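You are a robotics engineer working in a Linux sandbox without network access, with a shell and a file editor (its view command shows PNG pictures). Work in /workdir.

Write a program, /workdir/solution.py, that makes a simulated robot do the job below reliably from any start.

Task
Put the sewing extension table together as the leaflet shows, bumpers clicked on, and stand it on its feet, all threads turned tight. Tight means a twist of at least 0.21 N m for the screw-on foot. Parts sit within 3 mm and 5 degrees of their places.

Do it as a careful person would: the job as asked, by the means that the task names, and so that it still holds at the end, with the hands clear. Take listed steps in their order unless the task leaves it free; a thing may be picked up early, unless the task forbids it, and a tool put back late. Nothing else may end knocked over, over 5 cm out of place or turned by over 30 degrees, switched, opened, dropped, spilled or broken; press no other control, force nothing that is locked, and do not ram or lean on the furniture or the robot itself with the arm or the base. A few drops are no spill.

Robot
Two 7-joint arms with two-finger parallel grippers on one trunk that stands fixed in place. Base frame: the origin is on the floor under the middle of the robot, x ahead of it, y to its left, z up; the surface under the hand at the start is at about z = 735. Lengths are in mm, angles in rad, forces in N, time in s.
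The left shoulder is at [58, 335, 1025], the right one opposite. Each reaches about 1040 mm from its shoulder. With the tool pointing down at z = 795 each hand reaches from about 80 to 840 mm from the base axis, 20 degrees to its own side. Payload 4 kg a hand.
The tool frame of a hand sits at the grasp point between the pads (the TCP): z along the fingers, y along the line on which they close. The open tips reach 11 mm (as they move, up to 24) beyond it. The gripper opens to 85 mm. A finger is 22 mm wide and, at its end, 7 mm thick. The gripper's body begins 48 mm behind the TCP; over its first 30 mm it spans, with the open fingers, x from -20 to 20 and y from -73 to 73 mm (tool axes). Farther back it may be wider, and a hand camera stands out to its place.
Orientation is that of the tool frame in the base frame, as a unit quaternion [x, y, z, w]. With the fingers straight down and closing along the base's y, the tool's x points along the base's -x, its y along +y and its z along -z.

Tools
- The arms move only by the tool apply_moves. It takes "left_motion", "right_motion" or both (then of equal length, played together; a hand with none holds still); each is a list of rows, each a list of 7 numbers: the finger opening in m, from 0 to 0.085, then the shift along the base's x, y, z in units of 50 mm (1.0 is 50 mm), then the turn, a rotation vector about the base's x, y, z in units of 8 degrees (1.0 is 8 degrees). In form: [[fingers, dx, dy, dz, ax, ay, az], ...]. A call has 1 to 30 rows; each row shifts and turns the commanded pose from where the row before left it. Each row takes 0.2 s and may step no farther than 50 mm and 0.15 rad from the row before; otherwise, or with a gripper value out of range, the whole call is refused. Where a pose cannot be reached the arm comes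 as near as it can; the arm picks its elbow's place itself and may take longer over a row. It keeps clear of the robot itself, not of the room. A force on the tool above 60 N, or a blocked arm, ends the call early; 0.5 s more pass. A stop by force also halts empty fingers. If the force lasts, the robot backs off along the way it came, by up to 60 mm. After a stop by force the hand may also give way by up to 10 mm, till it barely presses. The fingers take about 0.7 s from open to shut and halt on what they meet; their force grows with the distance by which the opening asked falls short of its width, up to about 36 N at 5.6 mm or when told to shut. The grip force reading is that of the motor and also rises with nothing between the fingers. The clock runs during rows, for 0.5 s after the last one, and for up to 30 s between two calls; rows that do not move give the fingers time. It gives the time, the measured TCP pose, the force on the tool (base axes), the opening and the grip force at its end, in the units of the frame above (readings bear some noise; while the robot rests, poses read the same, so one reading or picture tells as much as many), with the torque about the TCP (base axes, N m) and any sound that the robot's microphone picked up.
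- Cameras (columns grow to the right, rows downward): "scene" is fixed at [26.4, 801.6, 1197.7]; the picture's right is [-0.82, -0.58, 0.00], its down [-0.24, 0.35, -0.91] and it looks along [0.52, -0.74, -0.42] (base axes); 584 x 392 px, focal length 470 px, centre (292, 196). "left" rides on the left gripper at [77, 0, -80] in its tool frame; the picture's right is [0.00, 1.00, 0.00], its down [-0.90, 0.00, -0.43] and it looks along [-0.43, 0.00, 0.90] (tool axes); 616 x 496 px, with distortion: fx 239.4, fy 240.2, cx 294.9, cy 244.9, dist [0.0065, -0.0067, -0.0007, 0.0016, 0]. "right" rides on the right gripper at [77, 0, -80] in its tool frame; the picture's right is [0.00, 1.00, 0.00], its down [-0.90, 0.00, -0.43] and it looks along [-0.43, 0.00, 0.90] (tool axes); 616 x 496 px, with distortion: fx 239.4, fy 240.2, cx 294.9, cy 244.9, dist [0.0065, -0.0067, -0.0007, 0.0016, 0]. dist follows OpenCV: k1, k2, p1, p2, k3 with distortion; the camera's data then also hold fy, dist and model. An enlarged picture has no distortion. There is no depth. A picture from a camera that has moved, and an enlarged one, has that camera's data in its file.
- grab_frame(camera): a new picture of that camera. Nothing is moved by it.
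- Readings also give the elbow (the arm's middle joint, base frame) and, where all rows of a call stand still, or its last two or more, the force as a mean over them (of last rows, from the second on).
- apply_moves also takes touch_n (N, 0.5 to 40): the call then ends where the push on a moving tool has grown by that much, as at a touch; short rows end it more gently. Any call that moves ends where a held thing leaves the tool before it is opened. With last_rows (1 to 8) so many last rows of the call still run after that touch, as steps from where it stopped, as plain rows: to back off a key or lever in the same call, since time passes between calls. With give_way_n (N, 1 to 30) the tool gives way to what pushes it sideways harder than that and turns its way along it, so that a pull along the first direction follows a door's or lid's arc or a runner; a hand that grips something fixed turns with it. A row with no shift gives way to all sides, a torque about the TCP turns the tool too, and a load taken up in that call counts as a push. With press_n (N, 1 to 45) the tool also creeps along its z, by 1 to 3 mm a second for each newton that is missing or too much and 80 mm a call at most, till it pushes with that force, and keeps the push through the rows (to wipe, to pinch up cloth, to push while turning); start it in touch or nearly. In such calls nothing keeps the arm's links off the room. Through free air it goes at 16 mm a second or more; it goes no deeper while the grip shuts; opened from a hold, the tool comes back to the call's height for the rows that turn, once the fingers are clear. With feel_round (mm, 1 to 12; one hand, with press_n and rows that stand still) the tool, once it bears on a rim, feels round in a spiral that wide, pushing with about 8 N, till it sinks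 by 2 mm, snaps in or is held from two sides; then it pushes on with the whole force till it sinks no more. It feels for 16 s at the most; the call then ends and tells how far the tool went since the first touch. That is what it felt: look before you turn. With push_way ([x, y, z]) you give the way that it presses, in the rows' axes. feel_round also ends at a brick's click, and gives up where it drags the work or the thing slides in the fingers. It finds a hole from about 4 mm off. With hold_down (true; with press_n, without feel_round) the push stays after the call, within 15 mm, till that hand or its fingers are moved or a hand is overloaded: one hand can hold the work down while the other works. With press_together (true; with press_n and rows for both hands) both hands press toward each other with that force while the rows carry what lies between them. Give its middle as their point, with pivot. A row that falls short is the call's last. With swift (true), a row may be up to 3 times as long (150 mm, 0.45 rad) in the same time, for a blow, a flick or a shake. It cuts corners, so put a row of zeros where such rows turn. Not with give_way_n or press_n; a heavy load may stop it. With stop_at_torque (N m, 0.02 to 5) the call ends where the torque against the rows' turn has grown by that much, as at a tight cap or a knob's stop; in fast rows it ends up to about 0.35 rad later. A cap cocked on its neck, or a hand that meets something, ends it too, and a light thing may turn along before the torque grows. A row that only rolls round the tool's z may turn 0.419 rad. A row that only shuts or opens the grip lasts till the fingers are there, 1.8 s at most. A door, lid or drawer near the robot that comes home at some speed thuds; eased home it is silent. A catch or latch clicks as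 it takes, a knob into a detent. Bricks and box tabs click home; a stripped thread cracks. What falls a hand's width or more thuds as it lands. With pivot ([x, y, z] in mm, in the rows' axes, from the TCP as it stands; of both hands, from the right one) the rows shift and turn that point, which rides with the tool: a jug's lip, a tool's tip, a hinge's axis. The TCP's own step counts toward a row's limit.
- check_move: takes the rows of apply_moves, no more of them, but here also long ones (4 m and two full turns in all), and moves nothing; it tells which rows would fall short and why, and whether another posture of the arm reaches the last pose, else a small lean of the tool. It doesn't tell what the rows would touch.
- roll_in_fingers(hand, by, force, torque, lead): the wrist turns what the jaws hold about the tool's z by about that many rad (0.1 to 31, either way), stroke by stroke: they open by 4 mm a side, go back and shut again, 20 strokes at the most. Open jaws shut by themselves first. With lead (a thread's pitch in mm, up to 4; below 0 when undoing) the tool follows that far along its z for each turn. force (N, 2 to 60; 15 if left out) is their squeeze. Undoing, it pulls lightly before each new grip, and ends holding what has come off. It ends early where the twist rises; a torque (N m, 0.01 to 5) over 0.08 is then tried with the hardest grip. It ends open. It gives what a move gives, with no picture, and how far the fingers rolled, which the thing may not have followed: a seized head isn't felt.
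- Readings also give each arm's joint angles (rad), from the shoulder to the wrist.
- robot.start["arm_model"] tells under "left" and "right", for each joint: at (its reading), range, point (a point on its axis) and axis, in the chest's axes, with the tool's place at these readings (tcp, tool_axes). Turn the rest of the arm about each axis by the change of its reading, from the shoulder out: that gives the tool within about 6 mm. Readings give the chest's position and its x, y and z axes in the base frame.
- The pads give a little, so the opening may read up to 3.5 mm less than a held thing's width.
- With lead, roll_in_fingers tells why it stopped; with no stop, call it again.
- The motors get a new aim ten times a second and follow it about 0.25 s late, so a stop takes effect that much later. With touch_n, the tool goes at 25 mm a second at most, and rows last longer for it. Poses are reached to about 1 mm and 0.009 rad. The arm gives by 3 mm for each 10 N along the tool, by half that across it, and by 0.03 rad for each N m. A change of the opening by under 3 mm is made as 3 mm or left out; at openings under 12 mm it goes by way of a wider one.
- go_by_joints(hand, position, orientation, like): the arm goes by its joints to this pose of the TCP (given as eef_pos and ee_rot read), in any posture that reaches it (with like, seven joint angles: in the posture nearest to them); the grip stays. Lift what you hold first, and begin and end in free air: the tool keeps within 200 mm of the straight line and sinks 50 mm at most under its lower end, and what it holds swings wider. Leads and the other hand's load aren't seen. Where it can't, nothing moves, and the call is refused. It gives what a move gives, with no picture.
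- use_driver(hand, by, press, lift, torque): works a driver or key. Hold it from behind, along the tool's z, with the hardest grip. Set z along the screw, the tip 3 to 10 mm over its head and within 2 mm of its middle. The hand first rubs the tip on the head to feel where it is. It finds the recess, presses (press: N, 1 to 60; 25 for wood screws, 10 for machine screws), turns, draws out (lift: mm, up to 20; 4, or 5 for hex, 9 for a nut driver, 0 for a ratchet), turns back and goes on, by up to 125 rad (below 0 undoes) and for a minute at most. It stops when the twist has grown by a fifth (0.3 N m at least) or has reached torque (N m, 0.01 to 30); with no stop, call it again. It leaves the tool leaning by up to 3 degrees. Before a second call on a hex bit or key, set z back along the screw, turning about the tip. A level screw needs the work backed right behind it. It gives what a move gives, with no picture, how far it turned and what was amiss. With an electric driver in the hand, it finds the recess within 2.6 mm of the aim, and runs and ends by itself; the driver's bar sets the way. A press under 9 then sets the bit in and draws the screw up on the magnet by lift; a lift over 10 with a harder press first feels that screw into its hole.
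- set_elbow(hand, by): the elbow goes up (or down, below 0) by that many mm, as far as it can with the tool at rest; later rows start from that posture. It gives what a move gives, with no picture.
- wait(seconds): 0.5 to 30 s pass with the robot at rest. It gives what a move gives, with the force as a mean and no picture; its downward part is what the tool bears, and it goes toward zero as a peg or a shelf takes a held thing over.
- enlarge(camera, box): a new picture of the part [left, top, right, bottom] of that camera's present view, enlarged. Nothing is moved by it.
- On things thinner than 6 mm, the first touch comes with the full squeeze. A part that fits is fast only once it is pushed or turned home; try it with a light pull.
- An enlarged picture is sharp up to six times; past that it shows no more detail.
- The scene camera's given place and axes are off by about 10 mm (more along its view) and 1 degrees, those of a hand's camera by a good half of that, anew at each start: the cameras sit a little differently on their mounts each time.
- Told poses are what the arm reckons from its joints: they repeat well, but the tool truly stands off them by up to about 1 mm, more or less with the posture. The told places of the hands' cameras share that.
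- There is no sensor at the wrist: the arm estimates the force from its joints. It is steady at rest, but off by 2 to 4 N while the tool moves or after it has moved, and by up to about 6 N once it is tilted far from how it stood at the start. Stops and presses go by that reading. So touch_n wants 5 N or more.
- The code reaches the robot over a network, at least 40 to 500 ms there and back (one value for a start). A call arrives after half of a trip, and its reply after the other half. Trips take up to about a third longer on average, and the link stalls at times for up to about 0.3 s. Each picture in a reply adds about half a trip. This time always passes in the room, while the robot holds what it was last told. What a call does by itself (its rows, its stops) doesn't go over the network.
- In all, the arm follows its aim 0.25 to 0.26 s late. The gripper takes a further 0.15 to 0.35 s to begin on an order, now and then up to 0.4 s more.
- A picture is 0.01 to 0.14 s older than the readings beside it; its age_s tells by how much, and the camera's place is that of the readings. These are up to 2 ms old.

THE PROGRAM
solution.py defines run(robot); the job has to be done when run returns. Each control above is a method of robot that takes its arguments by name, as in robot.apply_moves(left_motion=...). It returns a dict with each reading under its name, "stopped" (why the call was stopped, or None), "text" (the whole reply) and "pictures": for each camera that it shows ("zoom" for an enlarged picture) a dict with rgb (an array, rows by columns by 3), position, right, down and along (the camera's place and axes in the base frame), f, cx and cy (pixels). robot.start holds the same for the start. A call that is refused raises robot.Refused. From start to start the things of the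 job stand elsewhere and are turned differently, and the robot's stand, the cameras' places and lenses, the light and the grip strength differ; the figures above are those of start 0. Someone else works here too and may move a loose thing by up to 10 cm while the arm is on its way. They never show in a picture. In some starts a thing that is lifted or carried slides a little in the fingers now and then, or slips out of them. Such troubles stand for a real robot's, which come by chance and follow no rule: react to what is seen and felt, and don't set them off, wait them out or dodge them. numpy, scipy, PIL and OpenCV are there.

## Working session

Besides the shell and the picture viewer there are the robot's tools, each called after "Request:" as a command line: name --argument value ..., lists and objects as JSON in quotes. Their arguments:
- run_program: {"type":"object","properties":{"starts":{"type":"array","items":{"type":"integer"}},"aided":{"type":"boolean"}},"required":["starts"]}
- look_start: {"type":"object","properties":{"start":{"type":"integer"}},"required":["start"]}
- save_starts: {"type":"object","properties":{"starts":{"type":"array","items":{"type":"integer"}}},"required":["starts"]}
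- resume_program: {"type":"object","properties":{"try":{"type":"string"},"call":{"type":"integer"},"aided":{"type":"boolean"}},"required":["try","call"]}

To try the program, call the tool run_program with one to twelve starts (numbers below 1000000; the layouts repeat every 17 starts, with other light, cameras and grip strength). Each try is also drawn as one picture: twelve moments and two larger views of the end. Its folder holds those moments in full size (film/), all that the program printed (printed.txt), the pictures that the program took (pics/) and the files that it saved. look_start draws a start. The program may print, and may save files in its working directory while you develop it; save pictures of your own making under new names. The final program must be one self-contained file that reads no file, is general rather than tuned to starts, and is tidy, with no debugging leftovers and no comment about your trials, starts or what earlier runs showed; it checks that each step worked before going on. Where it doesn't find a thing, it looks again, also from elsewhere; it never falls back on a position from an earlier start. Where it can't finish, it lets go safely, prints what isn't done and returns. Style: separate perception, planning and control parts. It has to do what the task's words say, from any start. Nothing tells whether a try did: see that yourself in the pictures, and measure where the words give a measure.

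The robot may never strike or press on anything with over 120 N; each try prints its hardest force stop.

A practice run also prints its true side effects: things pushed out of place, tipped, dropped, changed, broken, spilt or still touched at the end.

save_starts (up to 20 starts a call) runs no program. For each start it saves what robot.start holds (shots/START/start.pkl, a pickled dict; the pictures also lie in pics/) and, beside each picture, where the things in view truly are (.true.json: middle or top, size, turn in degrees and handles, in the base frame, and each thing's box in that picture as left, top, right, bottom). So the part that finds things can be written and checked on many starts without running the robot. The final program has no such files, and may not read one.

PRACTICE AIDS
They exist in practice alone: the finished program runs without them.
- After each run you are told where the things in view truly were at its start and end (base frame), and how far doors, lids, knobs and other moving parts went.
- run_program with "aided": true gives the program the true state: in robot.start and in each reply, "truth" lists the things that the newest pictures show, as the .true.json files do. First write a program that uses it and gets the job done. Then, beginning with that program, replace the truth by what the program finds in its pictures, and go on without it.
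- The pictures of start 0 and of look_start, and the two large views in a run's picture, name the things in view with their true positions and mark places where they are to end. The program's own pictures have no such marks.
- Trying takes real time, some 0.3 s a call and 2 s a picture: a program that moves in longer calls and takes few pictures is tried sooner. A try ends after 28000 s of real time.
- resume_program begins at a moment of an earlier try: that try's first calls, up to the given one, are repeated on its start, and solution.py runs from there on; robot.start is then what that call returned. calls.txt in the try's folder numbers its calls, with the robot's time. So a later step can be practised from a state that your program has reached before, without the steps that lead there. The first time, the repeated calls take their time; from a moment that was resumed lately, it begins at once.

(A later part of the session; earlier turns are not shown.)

Request:
run_program --starts '[308,309,311,313,314,315,316,318,319,323]'

```text
start 308: the program ran to its end; ended at 1821 s after 847 calls; force stops 0; side effects: none; picture: runs/031_start308/film.png
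truly, at the start (base frame, mm): extension table top middle [430.0, -50.0, 778.0], turned -90.0 degrees; table brace middle [587.0, -6.0, 748.0], turned -91.0 degrees; table brace middle [430.0, -255.0, 748.0], turned 1.0 degrees; table leg middle [304.0, 376.0, 758.0], turned -38.0 degrees; table leg middle [471.0, -488.0, 758.0], turned -122.0 degrees; table leg middle [588.0, 306.0, 767.0], turned 47.0 degrees; table leg middle [597.0, -292.0, 767.0], turned -89.0 degrees; red bumper middle [292.0, 273.0, 752.0], turned -132.0 degrees; red bumper middle [317.0, -428.0, 752.0], turned 174.0 degrees; screw-on foot middle [422.0, 145.0, 753.0], turned 109.0 degrees; screw-on foot middle [567.0, -394.0, 753.0], turned 50.0 degrees; screw-on foot middle [273.0, 226.0, 753.0], turned -80.0 degrees; screw-on foot middle [387.0, -366.0, 753.0], turned 71.0 degrees; assembly board middle [430.0, -50.0, 739.0], turned -90.0 degrees; leaflet middle [758.0, -74.0, 868.0], turned -93.0 degrees
truly, at the end (base frame, mm): extension table top middle [429.0, -51.0, 778.0], turned -90.0 degrees; table brace middle [343.0, -51.0, 754.0], turned -90.0 degrees; table brace middle [514.0, -52.0, 754.0], turned 90.0 degrees; table leg middle [514.0, 74.0, 781.0], turned -83.0 degrees; table leg middle [344.0, 74.0, 781.0], turned -19.0 degrees; table leg middle [344.0, -177.0, 781.0], turned -100.0 degrees; table leg middle [514.0, -176.0, 781.0], turned -90.0 degrees; red bumper middle [401.0, -89.0, 758.0], turned 114.0 degrees; red bumper middle [457.0, -89.0, 758.0], turned -127.0 degrees; screw-on foot middle [514.0, 74.0, 818.0], turned -115.0 degrees; screw-on foot middle [514.0, -176.0, 818.0], turned 21.0 degrees; screw-on foot middle [344.0, -176.0, 818.0], turned 97.0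 degrees
c84 Trying again: the bumper slipped out of the fingers.
c182 Trying again: the fingers met something on their way to the brace.
c232 Trying again: the brace slipped out of the fingers.
c316 Trying again: the brace slipped out of the fingers.
c413 Trying again: the leg slipped out of the fingers.
c487 Trying again: the leg slid in the fingers.
c624 Trying again: the foot slipped out of the fingers.
c673 Trying again: the foot slipped out of the fingers.
c844 Giving up: ALL MOUNTED.
c847 Not done: foot not driven home (4 of 4); the table does not stand on its feet.

start 309: the program ran to its end; ended at 1390 s after 645 calls; force stops 0; side effects: none; picture: runs/031_start309/film.png
truly, at the start (base frame, mm): extension table top middle [436.0, 92.0, 778.0], turned -89.0 degrees; table brace middle [383.0, 310.0, 748.0], turned -173.0 degrees; table brace middle [583.0, -311.0, 748.0], turned -86.0 degrees; table leg middle [589.0, 446.0, 767.0], turned 101.0 degrees; table leg middle [437.0, -339.0, 758.0], turned -83.0 degrees; table leg middle [591.0, 258.0, 767.0], turned 15.0 degrees; table leg middle [275.0, -58.0, 767.0], turned 156.0 degrees; red bumper middle [280.0, 97.0, 752.0], turned -67.0 degrees; red bumper middle [252.0, -92.0, 743.0], turned 153.0 degrees; screw-on foot middle [396.0, 461.0, 753.0], turned 150.0 degrees; screw-on foot middle [600.0, 86.0, 753.0], turned 73.0 degrees; screw-on foot middle [455.0, 488.0, 753.0], turned 6.0 degrees; screw-on foot middle [492.0, -300.0, 753.0], turned -141.0 degrees; assembly board middle [436.0, 92.0, 739.0], turned -89.0 degrees
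truly, at the end (base frame, mm): extension table top middle [436.0, 91.0, 778.0], turned -89.0 degrees; table brace middle [522.0, 93.0, 754.0], turned -89.0 degrees; table brace middle [567.0, -180.0, 748.0], turned 31.0 degrees; table leg middle [590.0, 446.0, 767.0], turned 101.0 degrees; table leg middle [437.0, -339.0, 758.0], turned -83.0 degrees; table leg middle [591.0, 258.0, 767.0], turned 15.0 degrees; table leg middle [275.0, -58.0, 767.0], turned 156.0 degrees; red bumper middle [465.0, 54.0, 758.0], turned 118.0 degrees; red bumper middle [409.0, 53.0, 758.0], turned -70.0 degrees; screw-on foot middle [396.0, 461.0, 753.0], turned 150.0 degrees; screw-on foot middle [600.0, 86.0, 753.0], turned 73.0 degrees; screw-on foot middle [455.0, 488.0, 753.0], turned 6.0 degrees; screw-on foot middle [492.0, -300.0, 753.0], turned -141.0 degrees
c84 Trying again: the bumper slipped out of the fingers.
c211 Trying again: the brace slipped out of the fingers.
c301 Trying again: the brace slipped out of the fingers.
c357 Trying again: the brace slid in the fingers.
c415 Trying again: the brace slid in the fingers.
c470 Trying again: the brace slid in the fingers.
c528 Trying again: the brace slid in the fingers.
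c586 Trying again: the brace slid in the fingers.
c639 Trying again: the brace slid in the fingers.
c639 Giving up: stuck.
c645 Not done: brace not fitted (1 of 2); leg not fitted (4 of 4); foot not fitted (4 of 4); the table does not stand on its feet.

start 311: the program ran to its end; ended at 1804 s after 990 calls; force stops 0; side effects: none; picture: runs/031_start311/film.png
truly, at the start (base frame, mm): extension table top middle [506.0, 54.0, 778.0], turned 0.0 degrees; table brace middle [480.0, 305.0, 748.0], turned -1.0 degrees; table brace middle [480.0, -105.0, 748.0], turned 1.0 degrees; table leg middle [586.0, 521.0, 758.0], turned -71.0 degrees; table leg middle [478.0, -289.0, 767.0], turned -129.0 degrees; table leg middle [630.0, 470.0, 767.0], turned -4.0 degrees; table leg middle [598.0, -340.0, 758.0], turned -100.0 degrees; red bumper middle [606.0, 367.0, 752.0], turned 176.0 degrees; red bumper middle [494.0, -160.0, 752.0], turned -148.0 degrees; screw-on foot middle [647.0, 216.0, 753.0], turned -103.0 degrees; screw-on foot middle [608.0, -240.0, 753.0], turned -73.0 degrees; screw-on foot middle [303.0, 201.0, 750.0], turned 109.0 degrees; screw-on foot middle [658.0, -165.0, 750.0], turned -128.0 degrees; assembly board middle [480.0, 100.0, 739.0], turned -90.0 degrees
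truly, at the end (base frame, mm): extension table top middle [508.0, 54.0, 778.0], turned 0.0 degrees; table brace middle [509.0, 139.0, 754.0], turned 179.0 degrees; table brace middle [507.0, -31.0, 754.0], turned 0.0 degrees; table leg middle [634.0, 138.0, 781.0], turned 82.0 degrees; table leg middle [383.0, -30.0, 781.0], turned -174.0 degrees; table leg middle [384.0, 140.0, 781.0], turned 55.0 degrees; table leg middle [633.0, -31.0, 781.0], turned 6.0 degrees; red bumper middle [546.0, 82.0, 758.0], turned 128.0 degrees; red bumper middle [546.0, 26.0, 758.0], turned -134.0 degrees; screw-on foot middle [634.0, 138.0, 818.0], turned -28.0 degrees; screw-on foot middle [383.0, -30.0, 818.0], turned -57.0 degrees; screw-on foot middle [633.0, -32.0, 818.0], turned 158.0 degrees; screw-on foot middle [384.0, 140.0, 818.0], turned 21.0 degrees
c82 Trying again: the bumper slipped out of the fingers.
c219 Trying again: the brace slipped out of the fingers.
c287 Trying again: no brace was found that a hand can take.
c335 Trying again: the brace slipped out of the fingers.
c414 Trying again: the leg slipped out of the fingers.
c504 Trying again: the leg slipped out of the fingers.
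c676 Trying again: the foot slipped out of the fingers.
c825 Trying again: the foot slipped out of the fingers.
c987 Giving up: ALL MOUNTED.
c990 Not done: foot not driven home (4 of 4); the table does not stand on its feet.

start 313: the program ran to its end; ended at 2501 s after 1204 calls; force stops 0; side effects: none; picture: runs/031_start313/film.png
truly, at the start (base frame, mm): extension table top middle [400.0, 101.0, 778.0], turned -18.0 degrees; table brace middle [387.0, 290.0, 748.0], turned 0.0 degrees; table brace middle [392.0, -120.0, 748.0], turned 2.0 degrees; table leg middle [400.0, 336.0, 767.0], turned 28.0 degrees; table leg middle [523.0, -219.0, 767.0], turned 67.0 degrees; table leg middle [340.0, 353.0, 767.0], turned 74.0 degrees; table leg middle [358.0, -167.0, 767.0], turned -173.0 degrees; red bumper middle [246.0, 441.0, 752.0], turned 127.0 degrees; red bumper middle [525.0, -273.0, 752.0], turned 42.0 degrees; screw-on foot middle [531.0, 494.0, 750.0], turned 91.0 degrees; screw-on foot middle [388.0, -325.0, 749.0], turned 29.0 degrees; screw-on foot middle [360.0, 408.0, 753.0], turned 14.0 degrees; screw-on foot middle [266.0, -232.0, 753.0], turned 116.0 degrees; leaflet middle [742.0, -22.0, 868.0], turned -95.0 degrees; assembly board middle [389.0, 85.0, 739.0], turned -89.0 degrees
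truly, at the end (base frame, mm): extension table top middle [400.0, 101.0, 778.0], turned -18.0 degrees; table brace middle [426.0, 181.0, 754.0], turned -19.0 degrees; table brace middle [374.0, 19.0, 754.0], turned 162.0 degrees; table leg middle [545.0, 142.0, 781.0], turned -13.0 degrees; table leg middle [308.0, 221.0, 781.0], turned -173.0 degrees; table leg middle [254.0, 60.0, 781.0], turned -37.0 degrees; table leg middle [492.0, -20.0, 781.0], turned 97.0 degrees; red bumper middle [445.0, 115.0, 758.0], turned 68.0 degrees; red bumper middle [427.0, 62.0, 758.0], turned 83.0 degrees; screw-on foot middle [492.0, -19.0, 818.0], turned 33.0 degrees; screw-on foot middle [545.0, 142.0, 818.0], turned -65.0 degrees; screw-on foot middle [255.0, 59.0, 818.0], turned -94.0 degrees
c99 Trying again: the bumper slipped out of the fingers.
c221 Trying again: the brace slipped out of the fingers.
c294 Trying again: the brace slipped out of the fingers.
c415 Trying again: the leg slipped out of the fingers.
c464 Trying again: the leg slipped out of the fingers.
c636 Trying again: the foot slipped out of the fingers.
c715 Trying again: the foot slipped out of the fingers.
c867 Trying again: no foot was found that a hand can take.
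c925 Trying again: no foot was found that a hand can take.
c980 Trying again: no foot was found that a hand can take.
c1036 Trying again: no foot was found that a hand can take.
c1092 Trying again: no foot was found that a hand can take.
c1148 Trying again: no foot was found that a hand can take.
c1204 Trying again: no foot was found that a hand can take.
c1204 Giving up: stuck.
c1204 Not done: foot not fitted (1 of 4); foot not driven home (3 of 4); the table does not stand on its feet.

start 314: the program ran to its end; ended at 1939 s after 1013 calls; force stops 0; side effects: none; picture: runs/031_start314/film.png
truly, at the start (base frame, mm): extension table top middle [460.0, 43.0, 778.0], turned 180.0 degrees; table brace middle [378.0, 304.0, 748.0], turned -1.0 degrees; table brace middle [380.0, -106.0, 748.0], turned 1.0 degrees; table leg middle [332.0, 416.0, 767.0], turned 5.0 degrees; table leg middle [478.0, -276.0, 767.0], turned 2.0 degrees; table leg middle [400.0, 254.0, 767.0], turned 46.0 degrees; table leg middle [260.0, -199.0, 767.0], turned -3.0 degrees; red bumper middle [289.0, 447.0, 752.0], turned 85.0 degrees; red bumper middle [326.0, -165.0, 752.0], turned 63.0 degrees; screw-on foot middle [446.0, 492.0, 753.0], turned 87.0 degrees; screw-on foot middle [536.0, -268.0, 753.0], turned -61.0 degrees; screw-on foot middle [512.0, 533.0, 744.0], turned 119.0 degrees; screw-on foot middle [315.0, -334.0, 744.0], turned 29.0 degrees; assembly board middle [379.0, 99.0, 739.0], turned -90.0 degrees; leaflet middle [746.0, 137.0, 868.0], turned -87.0 degrees
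truly, at the end (base frame, mm): extension table top middle [454.0, 43.0, 778.0], turned -178.0 degrees; table brace middle [451.0, 127.0, 754.0], turned 2.0 degrees; table brace middle [457.0, -43.0, 754.0], turned 1.0 degrees; table leg middle [326.0, 124.0, 781.0], turned 0.0 degrees; table leg middle [580.0, -39.0, 781.0], turned 16.0 degrees; table leg middle [331.0, -45.0, 781.0], turned -178.0 degrees; table leg middle [576.0, 131.0, 781.0], turned -78.0 degrees; red bumper middle [415.0, 70.0, 758.0], turned 134.0 degrees; red bumper middle [416.0, 14.0, 758.0], turned -175.0 degrees; screw-on foot middle [331.0, -46.0, 818.0], turned 109.0 degrees; screw-on foot middle [581.0, -39.0, 818.0], turned 59.0 degrees; screw-on foot middle [576.0, 131.0, 818.0], turned 148.0 degrees; screw-on foot middle [326.0, 124.0, 818.0], turned 116.0 degrees
c82 Trying again: the bumper slipped out of the fingers.
c184 Trying again: the brace slipped out of the fingers.
c262 Trying again: the brace slipped out of the fingers.
c338 Trying again: the left hand was stopped on its way: stopped (left hand): the held thing left the tool; the commanded pose is now the measured one.
c403 Trying again: the leg slipped out of the fingers.
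c534 Trying again: the foot slipped out of the fingers.
c583 Trying again: the foot slipped out of the fingers.
c665 Trying again: the left hand was stopped on its way: stopped (left hand): the held thing left the tool; the commanded pose is now the measured one.
c899 Trying again: the foot met something above its seat.
c905 Trying again: the foot met something above its seat.
c950 Trying again: the fingers missed the foot.
c1010 Giving up: ALL MOUNTED.
c1013 Not done: foot not driven home (4 of 4); the table does not stand on its feet.

start 315: the program ran to its end; ended at 2116 s after 1139 calls; force stops 0; side effects: none; picture: runs/031_start315/film.png
truly, at the start (base frame, mm): extension table top middle [391.0, 140.0, 778.0], turned -88.0 degrees; table brace middle [253.0, 468.0, 748.0], turned -86.0 degrees; table brace middle [397.0, -65.0, 748.0], turned 3.0 degrees; table leg middle [466.0, 538.0, 767.0], turned 48.0 degrees; table leg middle [530.0, 109.0, 767.0], turned 155.0 degrees; table leg middle [580.0, 522.0, 745.0], turned 87.0 degrees; table leg middle [529.0, 14.0, 767.0], turned 180.0 degrees; red bumper middle [221.0, 215.0, 752.0], turned 74.0 degrees; red bumper middle [346.0, -321.0, 743.0], turned 16.0 degrees; screw-on foot middle [548.0, 473.0, 753.0], turned -87.0 degrees; screw-on foot middle [333.0, -207.0, 753.0], turned 67.0 degrees; screw-on foot middle [482.0, 402.0, 753.0], turned 64.0 degrees; screw-on foot middle [525.0, -125.0, 753.0], turned -96.0 degrees; assembly board middle [391.0, 140.0, 739.0], turned -88.0 degrees; leaflet middle [720.0, 74.0, 868.0], turned -81.0 degrees
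truly, at the end (base frame, mm): extension table top middle [394.0, 142.0, 778.0], turned -88.0 degrees; table brace middle [479.0, 145.0, 754.0], turned 92.0 degrees; table brace middle [309.0, 139.0, 754.0], turned -88.0 degrees; table leg middle [305.0, 264.0, 781.0], turned 26.0 degrees; table leg middle [474.0, 270.0, 781.0], turned -110.0 degrees; table leg middle [484.0, 20.0, 781.0], turned 165.0 degrees; red bumper middle [423.0, 105.0, 758.0], turned 24.0 degrees; red bumper middle [368.0, 103.0, 758.0], turned 17.0 degrees; screw-on foot middle [474.0, 271.0, 818.0], turned 169.0 degrees; screw-on foot middle [314.0, 14.0, 818.0], turned 78.0 degrees; screw-on foot middle [484.0, 21.0, 818.0], turned 126.0 degrees; screw-on foot middle [304.0, 264.0, 818.0], turned 56.0 degrees
c82 Trying again: the bumper slipped out of the fingers.
c133 Trying again: the bumper slid in the fingers.
c240 Trying again: the brace slipped out of the fingers.
c321 Trying again: the brace slipped out of the fingers.
c396 Trying again: the leg slipped out of the fingers.
c480 Trying again: the leg slipped out of the fingers.
c665 Trying again: the leg did not go on.
c821 Trying again: the foot slipped out of the fingers.
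c867 Trying again: the left hand was stopped on its way: stopped (left hand): the held thing left the tool; the commanded pose is now the measured one.
c1016 Trying again: the fingers missed the foot.
c1136 Giving up: ALL MOUNTED.
c1139 Not done: foot not driven home (4 of 4); the table does not stand on its feet.

start 316: the program ran to its end; ended at 2091 s after 1121 calls; force stops 0; side effects: none; picture: runs/031_start316/film.png
truly, at the start (base frame, mm): extension table top middle [480.0, 150.0, 778.0], turned -90.0 degrees; table brace middle [480.0, 355.0, 748.0], turned -1.0 degrees; table brace middle [327.0, 71.0, 748.0], turned -84.0 degrees; table leg middle [618.0, 572.0, 758.0], turned 107.0 degrees; table leg middle [679.0, 10.0, 745.0], turned -98.0 degrees; table leg middle [378.0, 478.0, 767.0], turned -119.0 degrees; table leg middle [396.0, -201.0, 767.0], turned -126.0 degrees; red bumper middle [573.0, 582.0, 743.0], turned -90.0 degrees; screw-on foot middle [406.0, 573.0, 744.0], turned 13.0 degrees; screw-on foot middle [439.0, -129.0, 753.0], turned 67.0 degrees; screw-on foot middle [509.0, 523.0, 753.0], turned -30.0 degrees; screw-on foot middle [554.0, -231.0, 753.0], turned 45.0 degrees; assembly board middle [480.0, 150.0, 739.0], turned -90.0 degrees
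truly, at the end (base frame, mm): extension table top middle [492.0, 305.0, 778.0], turned 8.0 degrees; table brace middle [503.0, 221.0, 754.0], turned -172.0 degrees; table brace middle [481.0, 389.0, 754.0], turned 8.0 degrees; table leg middle [606.0, 406.0, 781.0], turned 116.0 degrees; table leg middle [358.0, 373.0, 781.0], turned 104.0 degrees; table leg middle [380.0, 205.0, 781.0], turned -158.0 degrees; red bumper middle [534.0, 283.0, 758.0], turned 138.0 degrees; screw-on foot middle [628.0, 238.0, 818.0], turned -100.0 degrees; screw-on foot middle [357.0, 373.0, 818.0], turned 88.0 degrees; screw-on foot middle [605.0, 406.0, 818.0], turned 131.0 degrees; screw-on foot middle [380.0, 205.0, 818.0], turned -167.0 degrees
c79 Trying again: the left hand was stopped on its way: stopped (left hand): the held thing left the tool; the commanded pose is now the measured one.
c219 Trying again: the brace slipped out of the fingers.
c268 Trying again: the brace slipped out of the fingers.
c323 Trying again: the fingers met something on their way to the brace.
c422 Trying again: the left hand was stopped on its way: stopped (left hand): the held thing left the tool; the commanded pose is now the measured one.
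c469 Trying again: the leg slid in the fingers.
c540 Trying again: the left hand was stopped on its way: stopped (left hand): the held thing left the tool; the commanded pose is now the measured one.
c606 Trying again: the leg slipped out of the fingers.
c691 Trying again: the left hand was stopped on its way: stopped (left hand): the held thing left the tool; the commanded pose is now the measured one.
c794 Trying again: the foot slipped out of the fingers.
c842 Trying again: the foot slipped out of the fingers.
c887 Trying again: the left hand was stopped on its way: stopped (left hand): the held thing left the tool; the commanded pose is now the measured one.
c999 Trying again: the foot slid in the fingers.
c1117 Giving up: ALL MOUNTED.
c1121 Not done: foot not driven home (4 of 4); the table does not stand on its feet.

start 318: the program ran to its end; ended at 1718 s after 947 calls; force stops 0; side effects: none; picture: runs/031_start318/film.png
truly, at the start (base frame, mm): extension table top middle [434.0, 51.0, 778.0], turned -91.0 degrees; table brace middle [436.0, 256.0, 748.0], turned -2.0 degrees; table brace middle [432.0, -154.0, 748.0], turned 0.0 degrees; table leg middle [484.0, 326.0, 767.0], turned 66.0 degrees; table leg middle [276.0, -8.0, 767.0], turned -102.0 degrees; table leg middle [591.0, 154.0, 767.0], turned -68.0 degrees; table leg middle [507.0, -383.0, 745.0], turned -1.0 degrees; red bumper middle [274.0, 331.0, 752.0], turned -91.0 degrees; red bumper middle [477.0, -193.0, 752.0], turned -116.0 degrees; screw-on foot middle [321.0, 307.0, 753.0], turned 113.0 degrees; screw-on foot middle [581.0, -41.0, 753.0], turned -24.0 degrees; screw-on foot middle [419.0, 433.0, 753.0], turned 32.0 degrees; screw-on foot middle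 [423.0, -355.0, 750.0], turned 61.0 degrees; assembly board middle [434.0, 51.0, 739.0], turned -91.0 degrees; leaflet middle [786.0, 13.0, 868.0], turned -73.0 degrees
truly, at the end (base frame, mm): extension table top middle [445.0, 49.0, 778.0], turned -94.0 degrees; table brace middle [530.0, 43.0, 754.0], turned 85.0 degrees; table brace middle [360.0, 55.0, 754.0], turned 85.0 degrees; table leg middle [540.0, 167.0, 781.0], turned 109.0 degrees; table leg middle [520.0, -83.0, 781.0], turned 79.0 degrees; table leg middle [351.0, -69.0, 781.0], turned -118.0 degrees; table leg middle [371.0, 180.0, 781.0], turned -109.0 degrees; red bumper middle [470.0, 9.0, 758.0], turned 31.0 degrees; red bumper middle [415.0, 13.0, 758.0], turned -120.0 degrees; screw-on foot middle [540.0, 167.0, 818.0], turned 63.0 degrees; screw-on foot middle [370.0, 180.0, 818.0], turned 48.0 degrees; screw-on foot middle [351.0, -69.0, 818.0], turned 158.0 degrees; screw-on foot middle [520.0, -82.0, 818.0], turned -115.0 degrees
c85 Trying again: the bumper slipped out of the fingers.
c209 Trying again: the brace slipped out of the fingers.
c285 Trying again: the brace slipped out of the fingers.
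c359 Trying again: the leg slipped out of the fingers.
c499 Trying again: the leg slipped out of the fingers.
c717 Trying again: the foot did not go on.
c723 Trying again: the foot met something above its seat.
c773 Trying again: the foot slipped out of the fingers.
c944 Giving up: ALL MOUNTED.
c947 Not done: foot not driven home (4 of 4); the table does not stand on its feet.

start 319: the program ran to its end; ended at 1627 s after 932 calls; force stops 0; side effects: none; picture: runs/031_start319/film.png
truly, at the start (base frame, mm): extension table top middle [596.0, 105.0, 778.0], turned 81.0 degrees; table brace middle [367.0, 467.0, 748.0], turned -87.0 degrees; table brace middle [368.0, 23.0, 748.0], turned 92.0 degrees; table leg middle [589.0, 345.0, 767.0], turned 168.0 degrees; table leg middle [586.0, -245.0, 767.0], turned 60.0 degrees; table leg middle [479.0, 522.0, 767.0], turned -98.0 degrees; table leg middle [603.0, -169.0, 767.0], turned 80.0 degrees; red bumper middle [709.0, 325.0, 744.0], turned 88.0 degrees; red bumper middle [533.0, -237.0, 752.0], turned 24.0 degrees; screw-on foot middle [377.0, 232.0, 753.0], turned -136.0 degrees; screw-on foot middle [660.0, -247.0, 753.0], turned 98.0 degrees; screw-on foot middle [669.0, 412.0, 753.0], turned 76.0 degrees; screw-on foot middle [554.0, -169.0, 753.0], turned 81.0 degrees; assembly board middle [530.0, 150.0, 739.0], turned -90.0 degrees
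truly, at the end (base frame, mm): extension table top middle [599.0, 110.0, 778.0], turned 81.0 degrees; table brace middle [683.0, 97.0, 754.0], turned -99.0 degrees; table brace middle [516.0, 124.0, 754.0], turned 81.0 degrees; table leg middle [535.0, 248.0, 781.0], turned 24.0 degrees; table leg middle [494.0, 1.0, 781.0], turned 60.0 degrees; table leg middle [703.0, 219.0, 781.0], turned 92.0 degrees; table leg middle [662.0, -27.0, 781.0], turned 148.0 degrees; red bumper middle [633.0, 143.0, 758.0], turned -63.0 degrees; red bumper middle [578.0, 152.0, 758.0], turned 69.0 degrees; screw-on foot middle [536.0, 247.0, 818.0], turned -162.0 degrees; screw-on foot middle [662.0, -27.0, 818.0], turned 75.0 degrees; screw-on foot middle [703.0, 219.0, 818.0], turned -73.0 degrees; screw-on foot middle [495.0, 1.0, 818.0], turned -152.0 degrees
c117 Trying again: the bumper slipped out of the fingers.
c235 Trying again: the brace slipped out of the fingers.
c305 Trying again: the brace slipped out of the fingers.
c382 Trying again: the leg met something on its way down.
c446 Trying again: the leg slid in the fingers.
c526 Trying again: the leg slipped out of the fingers.
c670 Trying again: the foot slipped out of the fingers.
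c715 Trying again: the foot slipped out of the fingers.
c804 Trying again: the foot slipped out of the fingers.
c929 Giving up: ALL MOUNTED.
c932 Not done: foot not driven home (4 of 4); the table does not stand on its feet.

start 323: the program ran to its end; ended at 2164 s after 1172 calls; force stops 0; side effects: ext foot0 on the floor; picture: runs/031_start323/film.png
truly, at the start (base frame, mm): extension table top middle [530.0, 50.0, 778.0], turned -90.0 degrees; table brace middle [711.0, 239.0, 745.0], turned -84.0 degrees; table brace middle [530.0, -155.0, 748.0], turned 1.0 degrees; table leg middle [555.0, 341.0, 767.0], turned 58.0 degrees; table leg middle [450.0, -229.0, 767.0], turned -110.0 degrees; table leg middle [473.0, 247.0, 767.0], turned 11.0 degrees; table leg middle [398.0, -301.0, 767.0], turned 149.0 degrees; red bumper middle [394.0, 473.0, 743.0], turned 176.0 degrees; red bumper middle [542.0, -326.0, 752.0], turned 128.0 degrees; screw-on foot middle [377.0, 367.0, 753.0], turned 148.0 degrees; screw-on foot middle [489.0, -389.0, 744.0], turned 76.0 degrees; screw-on foot middle [672.0, 410.0, 753.0], turned 88.0 degrees; screw-on foot middle [709.0, -134.0, 750.0], turned 46.0 degrees; assembly board middle [530.0, 50.0, 739.0], turned -90.0 degrees
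truly, at the end (base frame, mm): extension table top middle [531.0, 50.0, 778.0], turned -90.0 degrees; table brace middle [617.0, 49.0, 754.0], turned 90.0 degrees; table brace middle [447.0, 50.0, 754.0], turned -90.0 degrees; table leg middle [447.0, 176.0, 781.0], turned 157.0 degrees; table leg middle [446.0, -74.0, 781.0], turned -125.0 degrees; table leg middle [617.0, 175.0, 781.0], turned -4.0 degrees; table leg middle [617.0, -75.0, 781.0], turned 178.0 degrees; red bumper middle [559.0, 12.0, 758.0], turned 52.0 degrees; red bumper middle [503.0, 12.0, 758.0], turned 113.0 degrees; screw-on foot middle [616.0, -75.0, 818.0], turned 53.0 degrees; screw-on foot middle [447.0, 175.0, 818.0], turned -46.0 degrees; screw-on foot middle [446.0, -75.0, 818.0], turned 145.0 degrees
c82 Trying again: the bumper slipped out of the fingers.
c215 Trying again: the brace slipped out of the fingers.
c296 Trying again: the brace slipped out of the fingers.
c375 Trying again: the leg slipped out of the fingers.
c426 Trying again: the leg slid in the fingers.
c580 Trying again: the foot slipped out of the fingers.
c629 Trying again: the foot slipped out of the fingers.
c695 Trying again: the fingers missed the foot.
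c850 Trying again: no foot was found that a hand can take.
c907 Trying again: no foot was found that a hand can take.
c961 Trying again: no foot was found that a hand can take.
c1011 Trying again: no foot was found that a hand can take.
c1066 Trying again: no foot was found that a hand can take.
c1117 Trying again: no foot was found that a hand can take.
c1172 Trying again: no foot was found that a hand can take.
c1172 Giving up: stuck.
c1172 Not done: foot not fitted (1 of 4); foot not driven home (3 of 4); the table does not stand on its feet.
```

```bash
cd /workdir; awk '{ for(i=1;i<=NF;i++) if ($i ~ /^c[0-9]+$/) { c=substr($i,2)+0; if (c>=290 && c<=475) print; break } }' runs/031_start309/log.txt | cut -c1-260
```

```text
  646  662.1 c291 v107 examine P[ 568.06 -179.59  746.02] z[-0.  0.  1.] yaw -88.84 moved [ 1.3  -0.3  -2.95]
  651  672.1 c295 v108 taken [-0.58  1.11 -1.1 ] 21.90
  653  672.1 c296 v109 in hand <[-30.05   0.36  21.15] tilt [ 0.01 -0.91] m0.67 c10.4 n83 d0.56>
  655  674.5 c297 v109 CHECKPOINT xx.o........
  665  686.9 c298 v109 DROP brace transit P[465.56 -18.66 850.62] z[ 0.01 -0.    1.  ] yaw 161.36 seat [351.42  90.64 751.52]
  667  691.9 c301 v109   sounds [] 0.00
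  667  691.9 c301 v109 PRINT Trying again: the brace slipped out of the fingers.
  698  747.5 c332 v121 top <[436.48  92.08 748.63] tilt [ 0. -0.] m0.92 c20.1 n1842 d0.16> [ 0.07 -0.37  1.12] -0.05
  725  747.5 c332 v121 list_loose_parts leg[589. 446. 767.] leg[275. -58. 768.] leg[590. 258. 769.] leg[ 438. -338.  757.] brace[457. -36. 752.] foot[454. 488. 752.] foot[ 493. -300.  752.] foot[396. 461. 752.] foot[600.  86. 752.]
  725  747.5 c332 v121 CHECKPOINT xx.o........
  725  747.5 c332 v121 plan_next right brace P[457.15 -36.31 752.2 ] z[0.03 0.04 1.  ] yaw 152.02 direct [  0. -85.   4.] tool P[430.65 -22.24 773.7 ] z[ 0.  0. -1.] yaw 152.02 slack 8.0
  736  772.9 c339 v124 examine P[457.14 -36.21 752.21] z[-0.  0.  1.] yaw 152.04 moved [-0.01  0.1   0.  ]
  741  781.6 c343 v125 taken [0.57 0.29 0.25] 21.90
  742  781.6 c344 v126 in hand <[-29.02   0.34  23.33] tilt [ 0.01 -0.32] m0.81 c10.1 n102 d0.63>
  744  783.9 c345 v126 CHECKPOINT xx.o........
  748  789.0 c347 v127 top <[436.33  92.11 748.06] tilt [0. 0.] m1.00 c17.1 n197 d0.38> [-0.14  0.03 -0.15] 0.02
  751  791.8 c349 v128 top <[436.61  91.84 747.75] tilt [-0.  0.] m1.00 c22.2 n185 d0.18> [ 0.27 -0.27 -0.31] -0.00
  751  791.8 c349 v128 line up 1.53 [-0.65  0.79 -0.35]
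  752  793.5 c351 v129 top <[436.44  91.82 747.61] tilt [0. 0.] m1.00 c21.2 n163 d0.23> [-0.17 -0.02 -0.15] -0.00
  752  793.5 c351 v129 line up 0.97 [-0.32 -0.12 -0.88]
  754  795.1 c353 v130 top <[436.27  91.85 747.67] tilt [0. 0.] m1.00 c18.1 n140 d0.42> [-0.17  0.03  0.06] 0.01
  754  795.1 c353 v130 line up 0.88 [ 0.45  0.22 -0.67]
  755  796.7 c355 v131 top <[436.38  91.6  747.52] tilt [-0.  0.] m1.00 c23.2 n183 d0.18> [ 0.11 -0.25 -0.15] -0.01
  755  796.7 c355 v131 line up 0.68 [ 0.16 -0.4  -0.65]
  757  798.3 c357 v132 in hand <[-31.38   0.04  19.32] tilt [0.   1.95] m0.67 c7.4 n82 d0.67>
  757  798.3 c357 v132 slide 5.22
  757  798.3 c357 v132 PRINT Trying again: the brace slid in the fingers.
  760  803.7 c360 v132 CHECKPOINT xx.o........
  768  812.6 c362 v132   stopped apply_moves stopped in row 13 (right hand): the force on the tool changed by as much as was asked; the commanded pose now 
  797  865.7 c391 v144 top <[436.47  92.04 748.58] tilt [0. 0.] m0.94 c20.9 n1845 d0.16> [0.09 0.44 1.06] -0.01
  812  865.7 c391 v144 list_loose_parts leg[589. 447. 767.] leg[590. 259. 769.] leg[ 438. -339.  757.] leg[275. -58. 766.] brace[ 443. -157.  746.] foot[454. 489. 753.] foot[396. 461. 752.] foot[ 493. -300.  752.] foot[600.  87. 752.]
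  812  865.7 c391 v144 CHECKPOINT xx.o........
  812  865.7 c391 v144 plan_next right brace P[ 442.9  -156.5   745.73] z[-0.02  0.04  1.  ] yaw 31.22 direct [  0. -85.   4.] tool P[ 468.56 -140.95  767.23] z[ 0.  0. -1.] yaw 31.22 slack 8.0
  823  890.5 c397 v147 examine P[ 442.19 -156.76  746.73] z[-0. -0.  1.] yaw 31.27 moved [-0.71 -0.26  1.01]
  827  899.2 c401 v148 taken [-0.17  0.4  -0.34] 21.90
  828  899.2 c402 v149 in hand <[-29.7    0.63  22.11] tilt [ 0.01 -0.67] m0.78 c16.2 n98 d0.54>
  831  901.7 c403 v149 CHECKPOINT xx.o........
  833  904.3 c405 v150 top <[436.27  91.85 748.14] tilt [0. 0.] m1.00 c16.8 n196 d0.39> [-0.2  -0.18 -0.09] 0.03
  836  907.2 c407 v151 top <[436.41  92.13 747.64] tilt [0. 0.] m1.00 c22.8 n186 d0.18> [ 0.15  0.28 -0.5 ] -0.02
  836  907.2 c407 v151 line up 0.79 [-0.6   0.19 -0.5 ]
  837  908.8 c409 v152 top <[436.44  92.15 747.58] tilt [0. 0.] m1.00 c23.0 n186 d0.18> [ 0.03  0.03 -0.06] 0.00
  837  908.8 c409 v152 line up 0.78 [-0.58  0.21 -0.65]
  839  910.5 c411 v153 top <[436.41  91.94 747.73] tilt [0. 0.] m1.00 c19.8 n137 d0.39> [-0.03 -0.22  0.15] -0.01
  839  910.5 c411 v153 line up 1.55 [ 0.76 -0.46 -0.75]
  840  912.2 c413 v154 top <[436.37  91.84 747.82] tilt [0. 0.] m1.00 c23.9 n184 d0.18> [-0.03 -0.09  0.1 ] 0.01
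  840  912.2 c413 v154 line up 0.80 [-0.55  0.11 -0.23]
  842  913.7 c415 v155 in hand <[-31.83   0.09  19.32] tilt [0.   1.32] m0.66 c7.2 n81 d0.60>
  842  913.7 c415 v155 slide 4.29
  842  913.7 c415 v155 PRINT Trying again: the brace slid in the fingers.
  845  919.4 c418 v155 CHECKPOINT xx.o........
  853  928.8 c420 v155   stopped apply_moves stopped in row 13 (right hand): the force on the tool changed by as much as was asked; the commanded pose now 
  883  980.5 c449 v167 top <[436.4   92.09 748.64] tilt [0. 0.] m0.94 c21.4 n1864 d0.16> [0.02 0.24 0.82] -0.01
  898  980.5 c449 v167 list_loose_parts leg[589. 446. 769.] leg[591. 259. 766.] leg[ 438. -338.  757.] leg[275. -58. 766.] brace[ 568. -179.  746.] foot[454. 488. 752.] foot[396. 462. 752.] foot[ 493. -300.  752.] foot[599.  87. 752.]
  898  980.5 c449 v167 CHECKPOINT xx.o........
  898  980.5 c449 v167 plan_next right brace P[ 568.06 -179.03  745.73] z[-0.03  0.06  1.  ] yaw 31.24 direct [  0. -85.   4.] tool P[ 593.71 -163.47  767.23] z[ 0.  0. -1.] yaw 31.24 slack 8.0
  909 1003.7 c455 v170 examine P[ 567.68 -179.41  745.85] z[0. 0. 1.] yaw 31.20 moved [-0.38 -0.38  0.12]
  914 1012.7 c459 v171 taken [-0.65  0.41 -0.07] 21.90
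  915 1012.7 c460 v172 in hand <[-30.64   0.57  22.26] tilt [ 0.01 -0.43] m0.75 c13.8 n93 d0.74>
  918 1015.2 c461 v172 CHECKPOINT xx.o........
  921 1018.2 c463 v173 top <[436.64  91.81 747.81] tilt [-0.  0.] m1.00 c17.4 n192 d0.39> [ 0.24 -0.28  0.47] -0.01
  923 1021.1 c465 v174 top <[436.25  91.91 747.67] tilt [-0.  0.] m1.00 c21.3 n179 d0.18> [-0.39  0.1  -0.14] -0.00
  923 1021.1 c465 v174 line up 0.98 [-0.33  0.67 -0.48]
  925 1022.7 c467 v175 top <[436.38  92.11 747.69] tilt [-0.  0.] m1.00 c22.5 n170 d0.20> [0.13 0.2  0.01] -0.02
  925 1022.7 c467 v175 line up 1.13 [-0.27 -0.23 -0.01]
  927 1024.3 c469 v176 top <[436.26  91.89 747.78] tilt [-0.  0.] m1.00 c20.9 n134 d0.42> [-0.12 -0.22  0.09] 0.01
  927 1024.3 c469 v176 line up 0.59 [-0.12 -0.32 -0.28]
  928 1024.3 c470 v177 in hand <[-32.82  -0.04  18.34] tilt [0.   1.42] m0.59 c6.5 n73 d0.61>
  928 1024.3 c470 v177 slide 4.90
  928 1024.3 c470 v177 PRINT Trying again: the brace slid in the fingers.
  931 1030.5 c473 v177 CHECKPOINT xx.o........
  939 1039.8 c475 v177   stopped apply_moves stopped in row 13 (right hand): the force on the tool changed by as much as was asked; the commanded pose now 
```

```bash
cd /workdir && awk '{ for(i=1;i<=NF;i++) if ($i ~ /^c[0-9]+$/) { c=substr($i,2)+0; if (c>=620 && c<=930) print; break } }' runs/031_start313/log.txt | cut -c1-230 | grep -v " top <\| line up\| probe"
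```

```text
 1151 1301.5 c620 v224 CHECKPOINT xxoooooo....
 1152 1301.5 c620 v224 plan_next left foot P[509.53 436.5  752.16] z[ 0. -0.  1.] yaw -89.18 direct [125.  85.  63.] tool P[509.53 436.5  768.83] z[ 0.  0. -1.] yaw -45.00 slack 8.0
 1158 1310.3 c626 v227 ends [0.9  1.   0.01 0.91 1.   0.01 0.94 1.   0.  ]
 1158 1310.3 c626 v227 closed_end [0.02 0.01 1.  ]
 1158 1310.3 c626 v227 examine P[509.87 436.19 752.41] z[0. 0. 1.] yaw -0.00 moved [ 0.34 -0.32  0.25]
 1165 1320.8 c630 v228 taken [-0.61  0.03 -0.17] 28.80
 1166 1320.8 c631 v229 in hand <[-0.04 -0.07 16.41] tilt [ 0.   -0.13] m0.82 c3.0 n28 d1.21>
 1169 1323.2 c632 v229 CHECKPOINT xxoooooo....
 1179 1335.4 c633 v229 DROP foot near P[543.76 141.36 857.1 ] z[-0.  0.  1.] yaw 135.33 seat [545.63 144.75 811.83]
 1182 1340.3 c636 v229   sounds [] 0.00
 1182 1340.3 c636 v229 PRINT Trying again: the foot slipped out of the fingers.
 1222 1407.3 c666 v241 list_loose_parts foot[ 389. -325.  747.] foot[ 266. -232.  753.] foot[491.  40. 753.] foot[358. 403. 758.]
 1222 1407.3 c666 v241 CHECKPOINT xxoooooo....
 1223 1407.3 c666 v241 plan_next left foot P[358.14 402.93 757.84] z[0. 0. 1.] yaw 0.00 direct [125.  85.  63.] tool P[358.14 402.93 774.51] z[ 0.  0. -1.] yaw -120.00 slack 8.0
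 1231 1422.2 c673 v244 ends [0.87 1.   0.05 0.9  1.   0.02 0.92 1.   0.  ]
 1231 1422.2 c673 v244 closed_end [ 0.06 -0.01  1.  ]
 1232 1422.2 c673 v244 examine P[360.11 407.54 752.74] z[ 0. -0.  1.] yaw 0.00 moved [ 1.96  4.61 -5.1 ]
 1239 1433.3 c677 v245 taken [-0.65  0.45 -0.06] 28.80
 1240 1433.3 c678 v246 in hand <[-1.12 -0.08 16.67] tilt [-0.   -0.65] m0.83 c2.9 n29 d1.17>
 1243 1435.6 c679 v246 CHECKPOINT xxoooooo....
 1266 1457.7 c688 v251 in hand <[-1.39 -0.05 16.83] tilt [-0.   -1.04] m0.69 c9.0 n22 d1.52>
 1266 1457.7 c688 v251 slide 0.22
 1269 1461.2 c689 v251 slip on [-0.1   0.71  4.99] [0.  1.1 5.5]
 1294 1472.3 c693 v251 start thread 5.62 [0.2 1.8 6.2]
 1298 1475.4 c697 v253 seat foot <[545.09 144.05 818.26] tilt [ 0.   -0.02] m0.82 c8.8 n40 d0.73> [0.06 0.06 4.81]
 1298 1475.4 c697 v253 CHECKPOINT xxoooooo...o
 1299 1475.4 c697 v253 plan_next right foot P[491.12  40.05 753.97] z[0. 0. 1.] yaw 0.00 direct [-125.  -85.   63.] tool P[491.12  40.05 770.64] z[ 0.  0. -1.] yaw 75.00 slack 8.0
 1308 1492.5 c705 v256 ends [0.89 1.   0.   0.9  1.   0.03 0.93 1.   0.11]
 1308 1492.5 c705 v256 closed_end [-0.02  0.    1.  ]
 1308 1492.5 c705 v256 examine P[491.13  41.25 753.33] z[-0.  0.  1.] yaw 0.00 moved [ 0.01  1.2  -0.64]
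 1314 1503.0 c709 v257 taken [0.16 0.74 0.06] 28.80
 1315 1503.0 c710 v258 in hand <[-0.08 -0.01 18.85] tilt [-0.    0.12] m0.76 c6.9 n26 d1.34>
 1318 1505.4 c711 v258 CHECKPOINT xxoooooo...o
 1324 1513.1 c712 v258 DROP foot near P[236.42  48.   857.67] z[-0. -0.  1.] yaw -134.97 seat [254.87  59.04 812.79]
 1326 1518.0 c715 v258   sounds [] 0.00
 1326 1518.0 c715 v258 PRINT Trying again: the foot slipped out of the fingers.
 1339 1537.8 c726 v261   text heard: thud
 1368 1568.5 c745 v270 list_loose_parts foot[ 388. -325.  747.] foot[ 266. -232.  753.]
 1368 1568.5 c745 v270 seat foot <[254.65  59.86 816.34] tilt [ 0. -0.] m0.12 c0.0 n21 d0.82> [0.04 0.12 3.53]
 1368 1568.5 c745 v270 seat foot <[307.37 221.48 815.45] tilt [ 0.   -0.01] m0.08 c0.0 n15 d1.48> [0.03 0.12 2.64]
 1368 1568.5 c745 v270 seat foot <[492.2  -17.79 806.18] tilt [0. 0.] m0.13 c0.1 n35 d0.77> [-0.04 -0.01 -6.63]
 1412 1623.7 c772 v282 list_loose_parts foot[ 388. -325.  747.] foot[ 266. -232.  753.]
 1412 1623.7 c772 v282 CHECKPOINT xxoooooo...o
 1419 1623.7 c772 v282 plan_next left foot P[ 266.36 -231.94  753.11] z[0. 0. 1.] yaw 0.00 shift [125. -85.  63.] tool P[ 264.37 -233.93  771.54] z[-0.18 -0.18 -0.97] yaw -135.00 slack 8.0
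 1436 1649.0 c780 v285 ends [0.88 1.   0.02 0.89 1.   0.03 0.93 1.   0.09]
 1436 1649.0 c780 v285 closed_end [-0.04  0.18  0.98]
 1436 1649.0 c780 v285 examine P[ 266.26 -232.24  753.29] z[-0. -0.  1.] yaw -0.00 moved [-0.1  -0.3   0.18]
 1456 1665.8 c784 v286 taken [ 0.01  0.21 -0.94] 28.80
 1457 1665.8 c785 v287 in hand <[-6.65 -0.1  16.31] tilt [  0.   -15.32] m0.52 c1.0 n17 d1.78>
 1459 1668.1 c786 v287 CHECKPOINT xxoooooo...o
 1471 1680.0 c790 v287 CHECKPOINT xxoooooo...o
 1471 1680.0 c790 v287 plan_next right foot P[ 392.8  -140.23  753.22] z[-0. -0.  1.] yaw 120.82 direct [-125.  -85.   63.] tool P[ 392.8  -140.23  769.89] z[ 0.  0. -1.] yaw 120.00 slack 8.0
 1484 1698.1 c799 v290 ends [0.92 1.   0.01 0.92 1.   0.01 0.95 1.   0.01]
 1484 1698.1 c799 v290 closed_end [-0.04  0.05  1.  ]
 1484 1698.1 c799 v290 examine P[ 392.51 -140.71  752.57] z[-0.  0.  1.] yaw 0.00 moved [-0.29 -0.48 -0.65]
 1492 1708.5 c803 v291 taken [-0.52 -0.52 -0.32] 28.80
 1493 1708.5 c804 v292 in hand <[-1.47 -0.03 18.23] tilt [-0.   -0.27] m0.72 c2.9 n26 d1.39>
 1496 1710.8 c805 v292 CHECKPOINT xxoooooo...o
 1509 1721.8 c814 v297 in hand <[-1.02 -0.02 17.87] tilt [-0.   -1.85] m0.68 c12.1 n23 d1.81>
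 1509 1721.8 c814 v297 slide 0.55
 1513 1725.4 c815 v297   stopped apply_moves stopped in row 8 (right hand): the force on the tool changed by as much as was asked; the commanded pose now l
 1513 1725.4 c815 v297 slip on [-0.57 -1.08  6.99] [-2.   0.2 -1.6]
 1539 1736.6 c819 v297 start thread 5.70 [-1.1  2.5 -0.9]
 1544 1739.2 c823 v299 seat foot <[254.07  60.41 817.15] tilt [ 0.01 -0.  ] m0.83 c10.2 n40 d0.72> [0.09 0.07 4.89]
 1544 1739.2 c823 v299 CHECKPOINT xxooooooo..o
 1550 1739.2 c823 v299 plan_next right foot P[ 388.34 -325.01  746.9 ] z[0. 0. 1.] yaw 0.00 shift [125. -85.  63.] tool P[ 388.34 -329.51  762.97] z[ 0.  0. -1.] yaw -90.00 slack 8.0
 1562 1755.5 c829 v302 ends [0.95 1.   0.   0.96 1.   0.01 0.99 1.   0.01]
 1562 1755.5 c829 v302 closed_end [ 0.02 -0.45  0.89]
 1562 1755.5 c829 v302 examine P[ 388.47 -325.02  748.54] z[ 0.03 -0.43  0.9 ] yaw -89.92 moved [ 0.13 -0.01  1.65]
 1571 1766.6 c833 v303 taken [ 0.93  0.21 -0.95] 28.80
 1572 1766.6 c834 v304 in hand <[-6.67 -0.04 17.01] tilt [  0.   -29.33] m0.77 c5.0 n23 d1.88>
 1574 1769.0 c835 v304 CHECKPOINT xxooooooo..o
 1582 1778.1 c837 v304   stopped apply_moves stopped in row 12 (right hand): the force on the tool changed by as much as was asked; the commanded pose now 
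 1585 1781.4 c839 v304 CHECKPOINT xxooooooo..o
 1585 1781.4 c839 v304 plan_next right foot P[ 444.59 -264.5   752.22] z[0. 0. 1.] yaw 120.82 direct [125. -85.  63.] tool P[ 444.59 -264.5   768.89] z[ 0.  0. -1.] yaw -105.00 slack 8.0
 1592 1788.5 c845 v307 ends [0.88 1.   0.03 0.85 1.   0.   0.9  1.   0.01]
 1592 1788.5 c845 v307 closed_end [-0.02  0.07  1.  ]
 1592 1788.5 c845 v307 examine P[ 444.63 -263.12  751.82] z[0. 0. 1.] yaw -0.00 moved [ 0.05  1.38 -0.41]
 1600 1798.9 c849 v308 taken [ 1.46 -0.41  0.44] 28.80
 1601 1798.9 c850 v309 in hand <[ 0.46 -0.06 18.45] tilt [0.   0.09] m0.79 c3.1 n27 d1.21>
 1603 1801.2 c851 v309 CHECKPOINT xxooooooo..o
 1624 1820.7 c858 v313 in hand <[ 1.52 -0.02 17.61] tilt [-0.   -1.73] m0.76 c11.5 n25 d1.70>
 1624 1820.7 c858 v313 slide 0.83
 1628 1824.4 c859 v313   stopped apply_moves stopped in row 8 (right hand): the force on the tool changed by as much as was asked; the commanded pose now l
 1628 1824.4 c859 v313 slip on [-0.91 -1.13  6.64] [-0.7  1.5 -0.9]
 1650 1835.6 c863 v313 start thread 5.67 [-0.3  1.7 -3.2]
 1653 1838.3 c867 v315 seat foot <[492.03 -18.16 816.75] tilt [ 0.01 -0.01] m0.85 c8.6 n41 d0.76> [0.1  0.02 4.75]
 1653 1838.3 c867 v315 CHECKPOINT xxooooooo.oo
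 1653 1838.3 c867 v315 plan_next None
 1653 1838.3 c867 v315 PRINT Trying again: no foot was found that a hand can take.
 1700 1899.9 c897 v327 list_loose_parts
 1700 1899.9 c897 v327 seat foot <[307.47 221.28 813.34] tilt [-0.  0.] m0.08 c0.0 n22 d1.25> [-0.06 -0.04  0.95]
 1739 1955.4 c925 v339 list_loose_parts
 1739 1955.4 c925 v339 CHECKPOINT xxooooooo.oo
 1739 1955.4 c925 v339 plan_next None
 1739 1955.4 c925 v339 PRINT Trying again: no foot was found that a hand can take.
```

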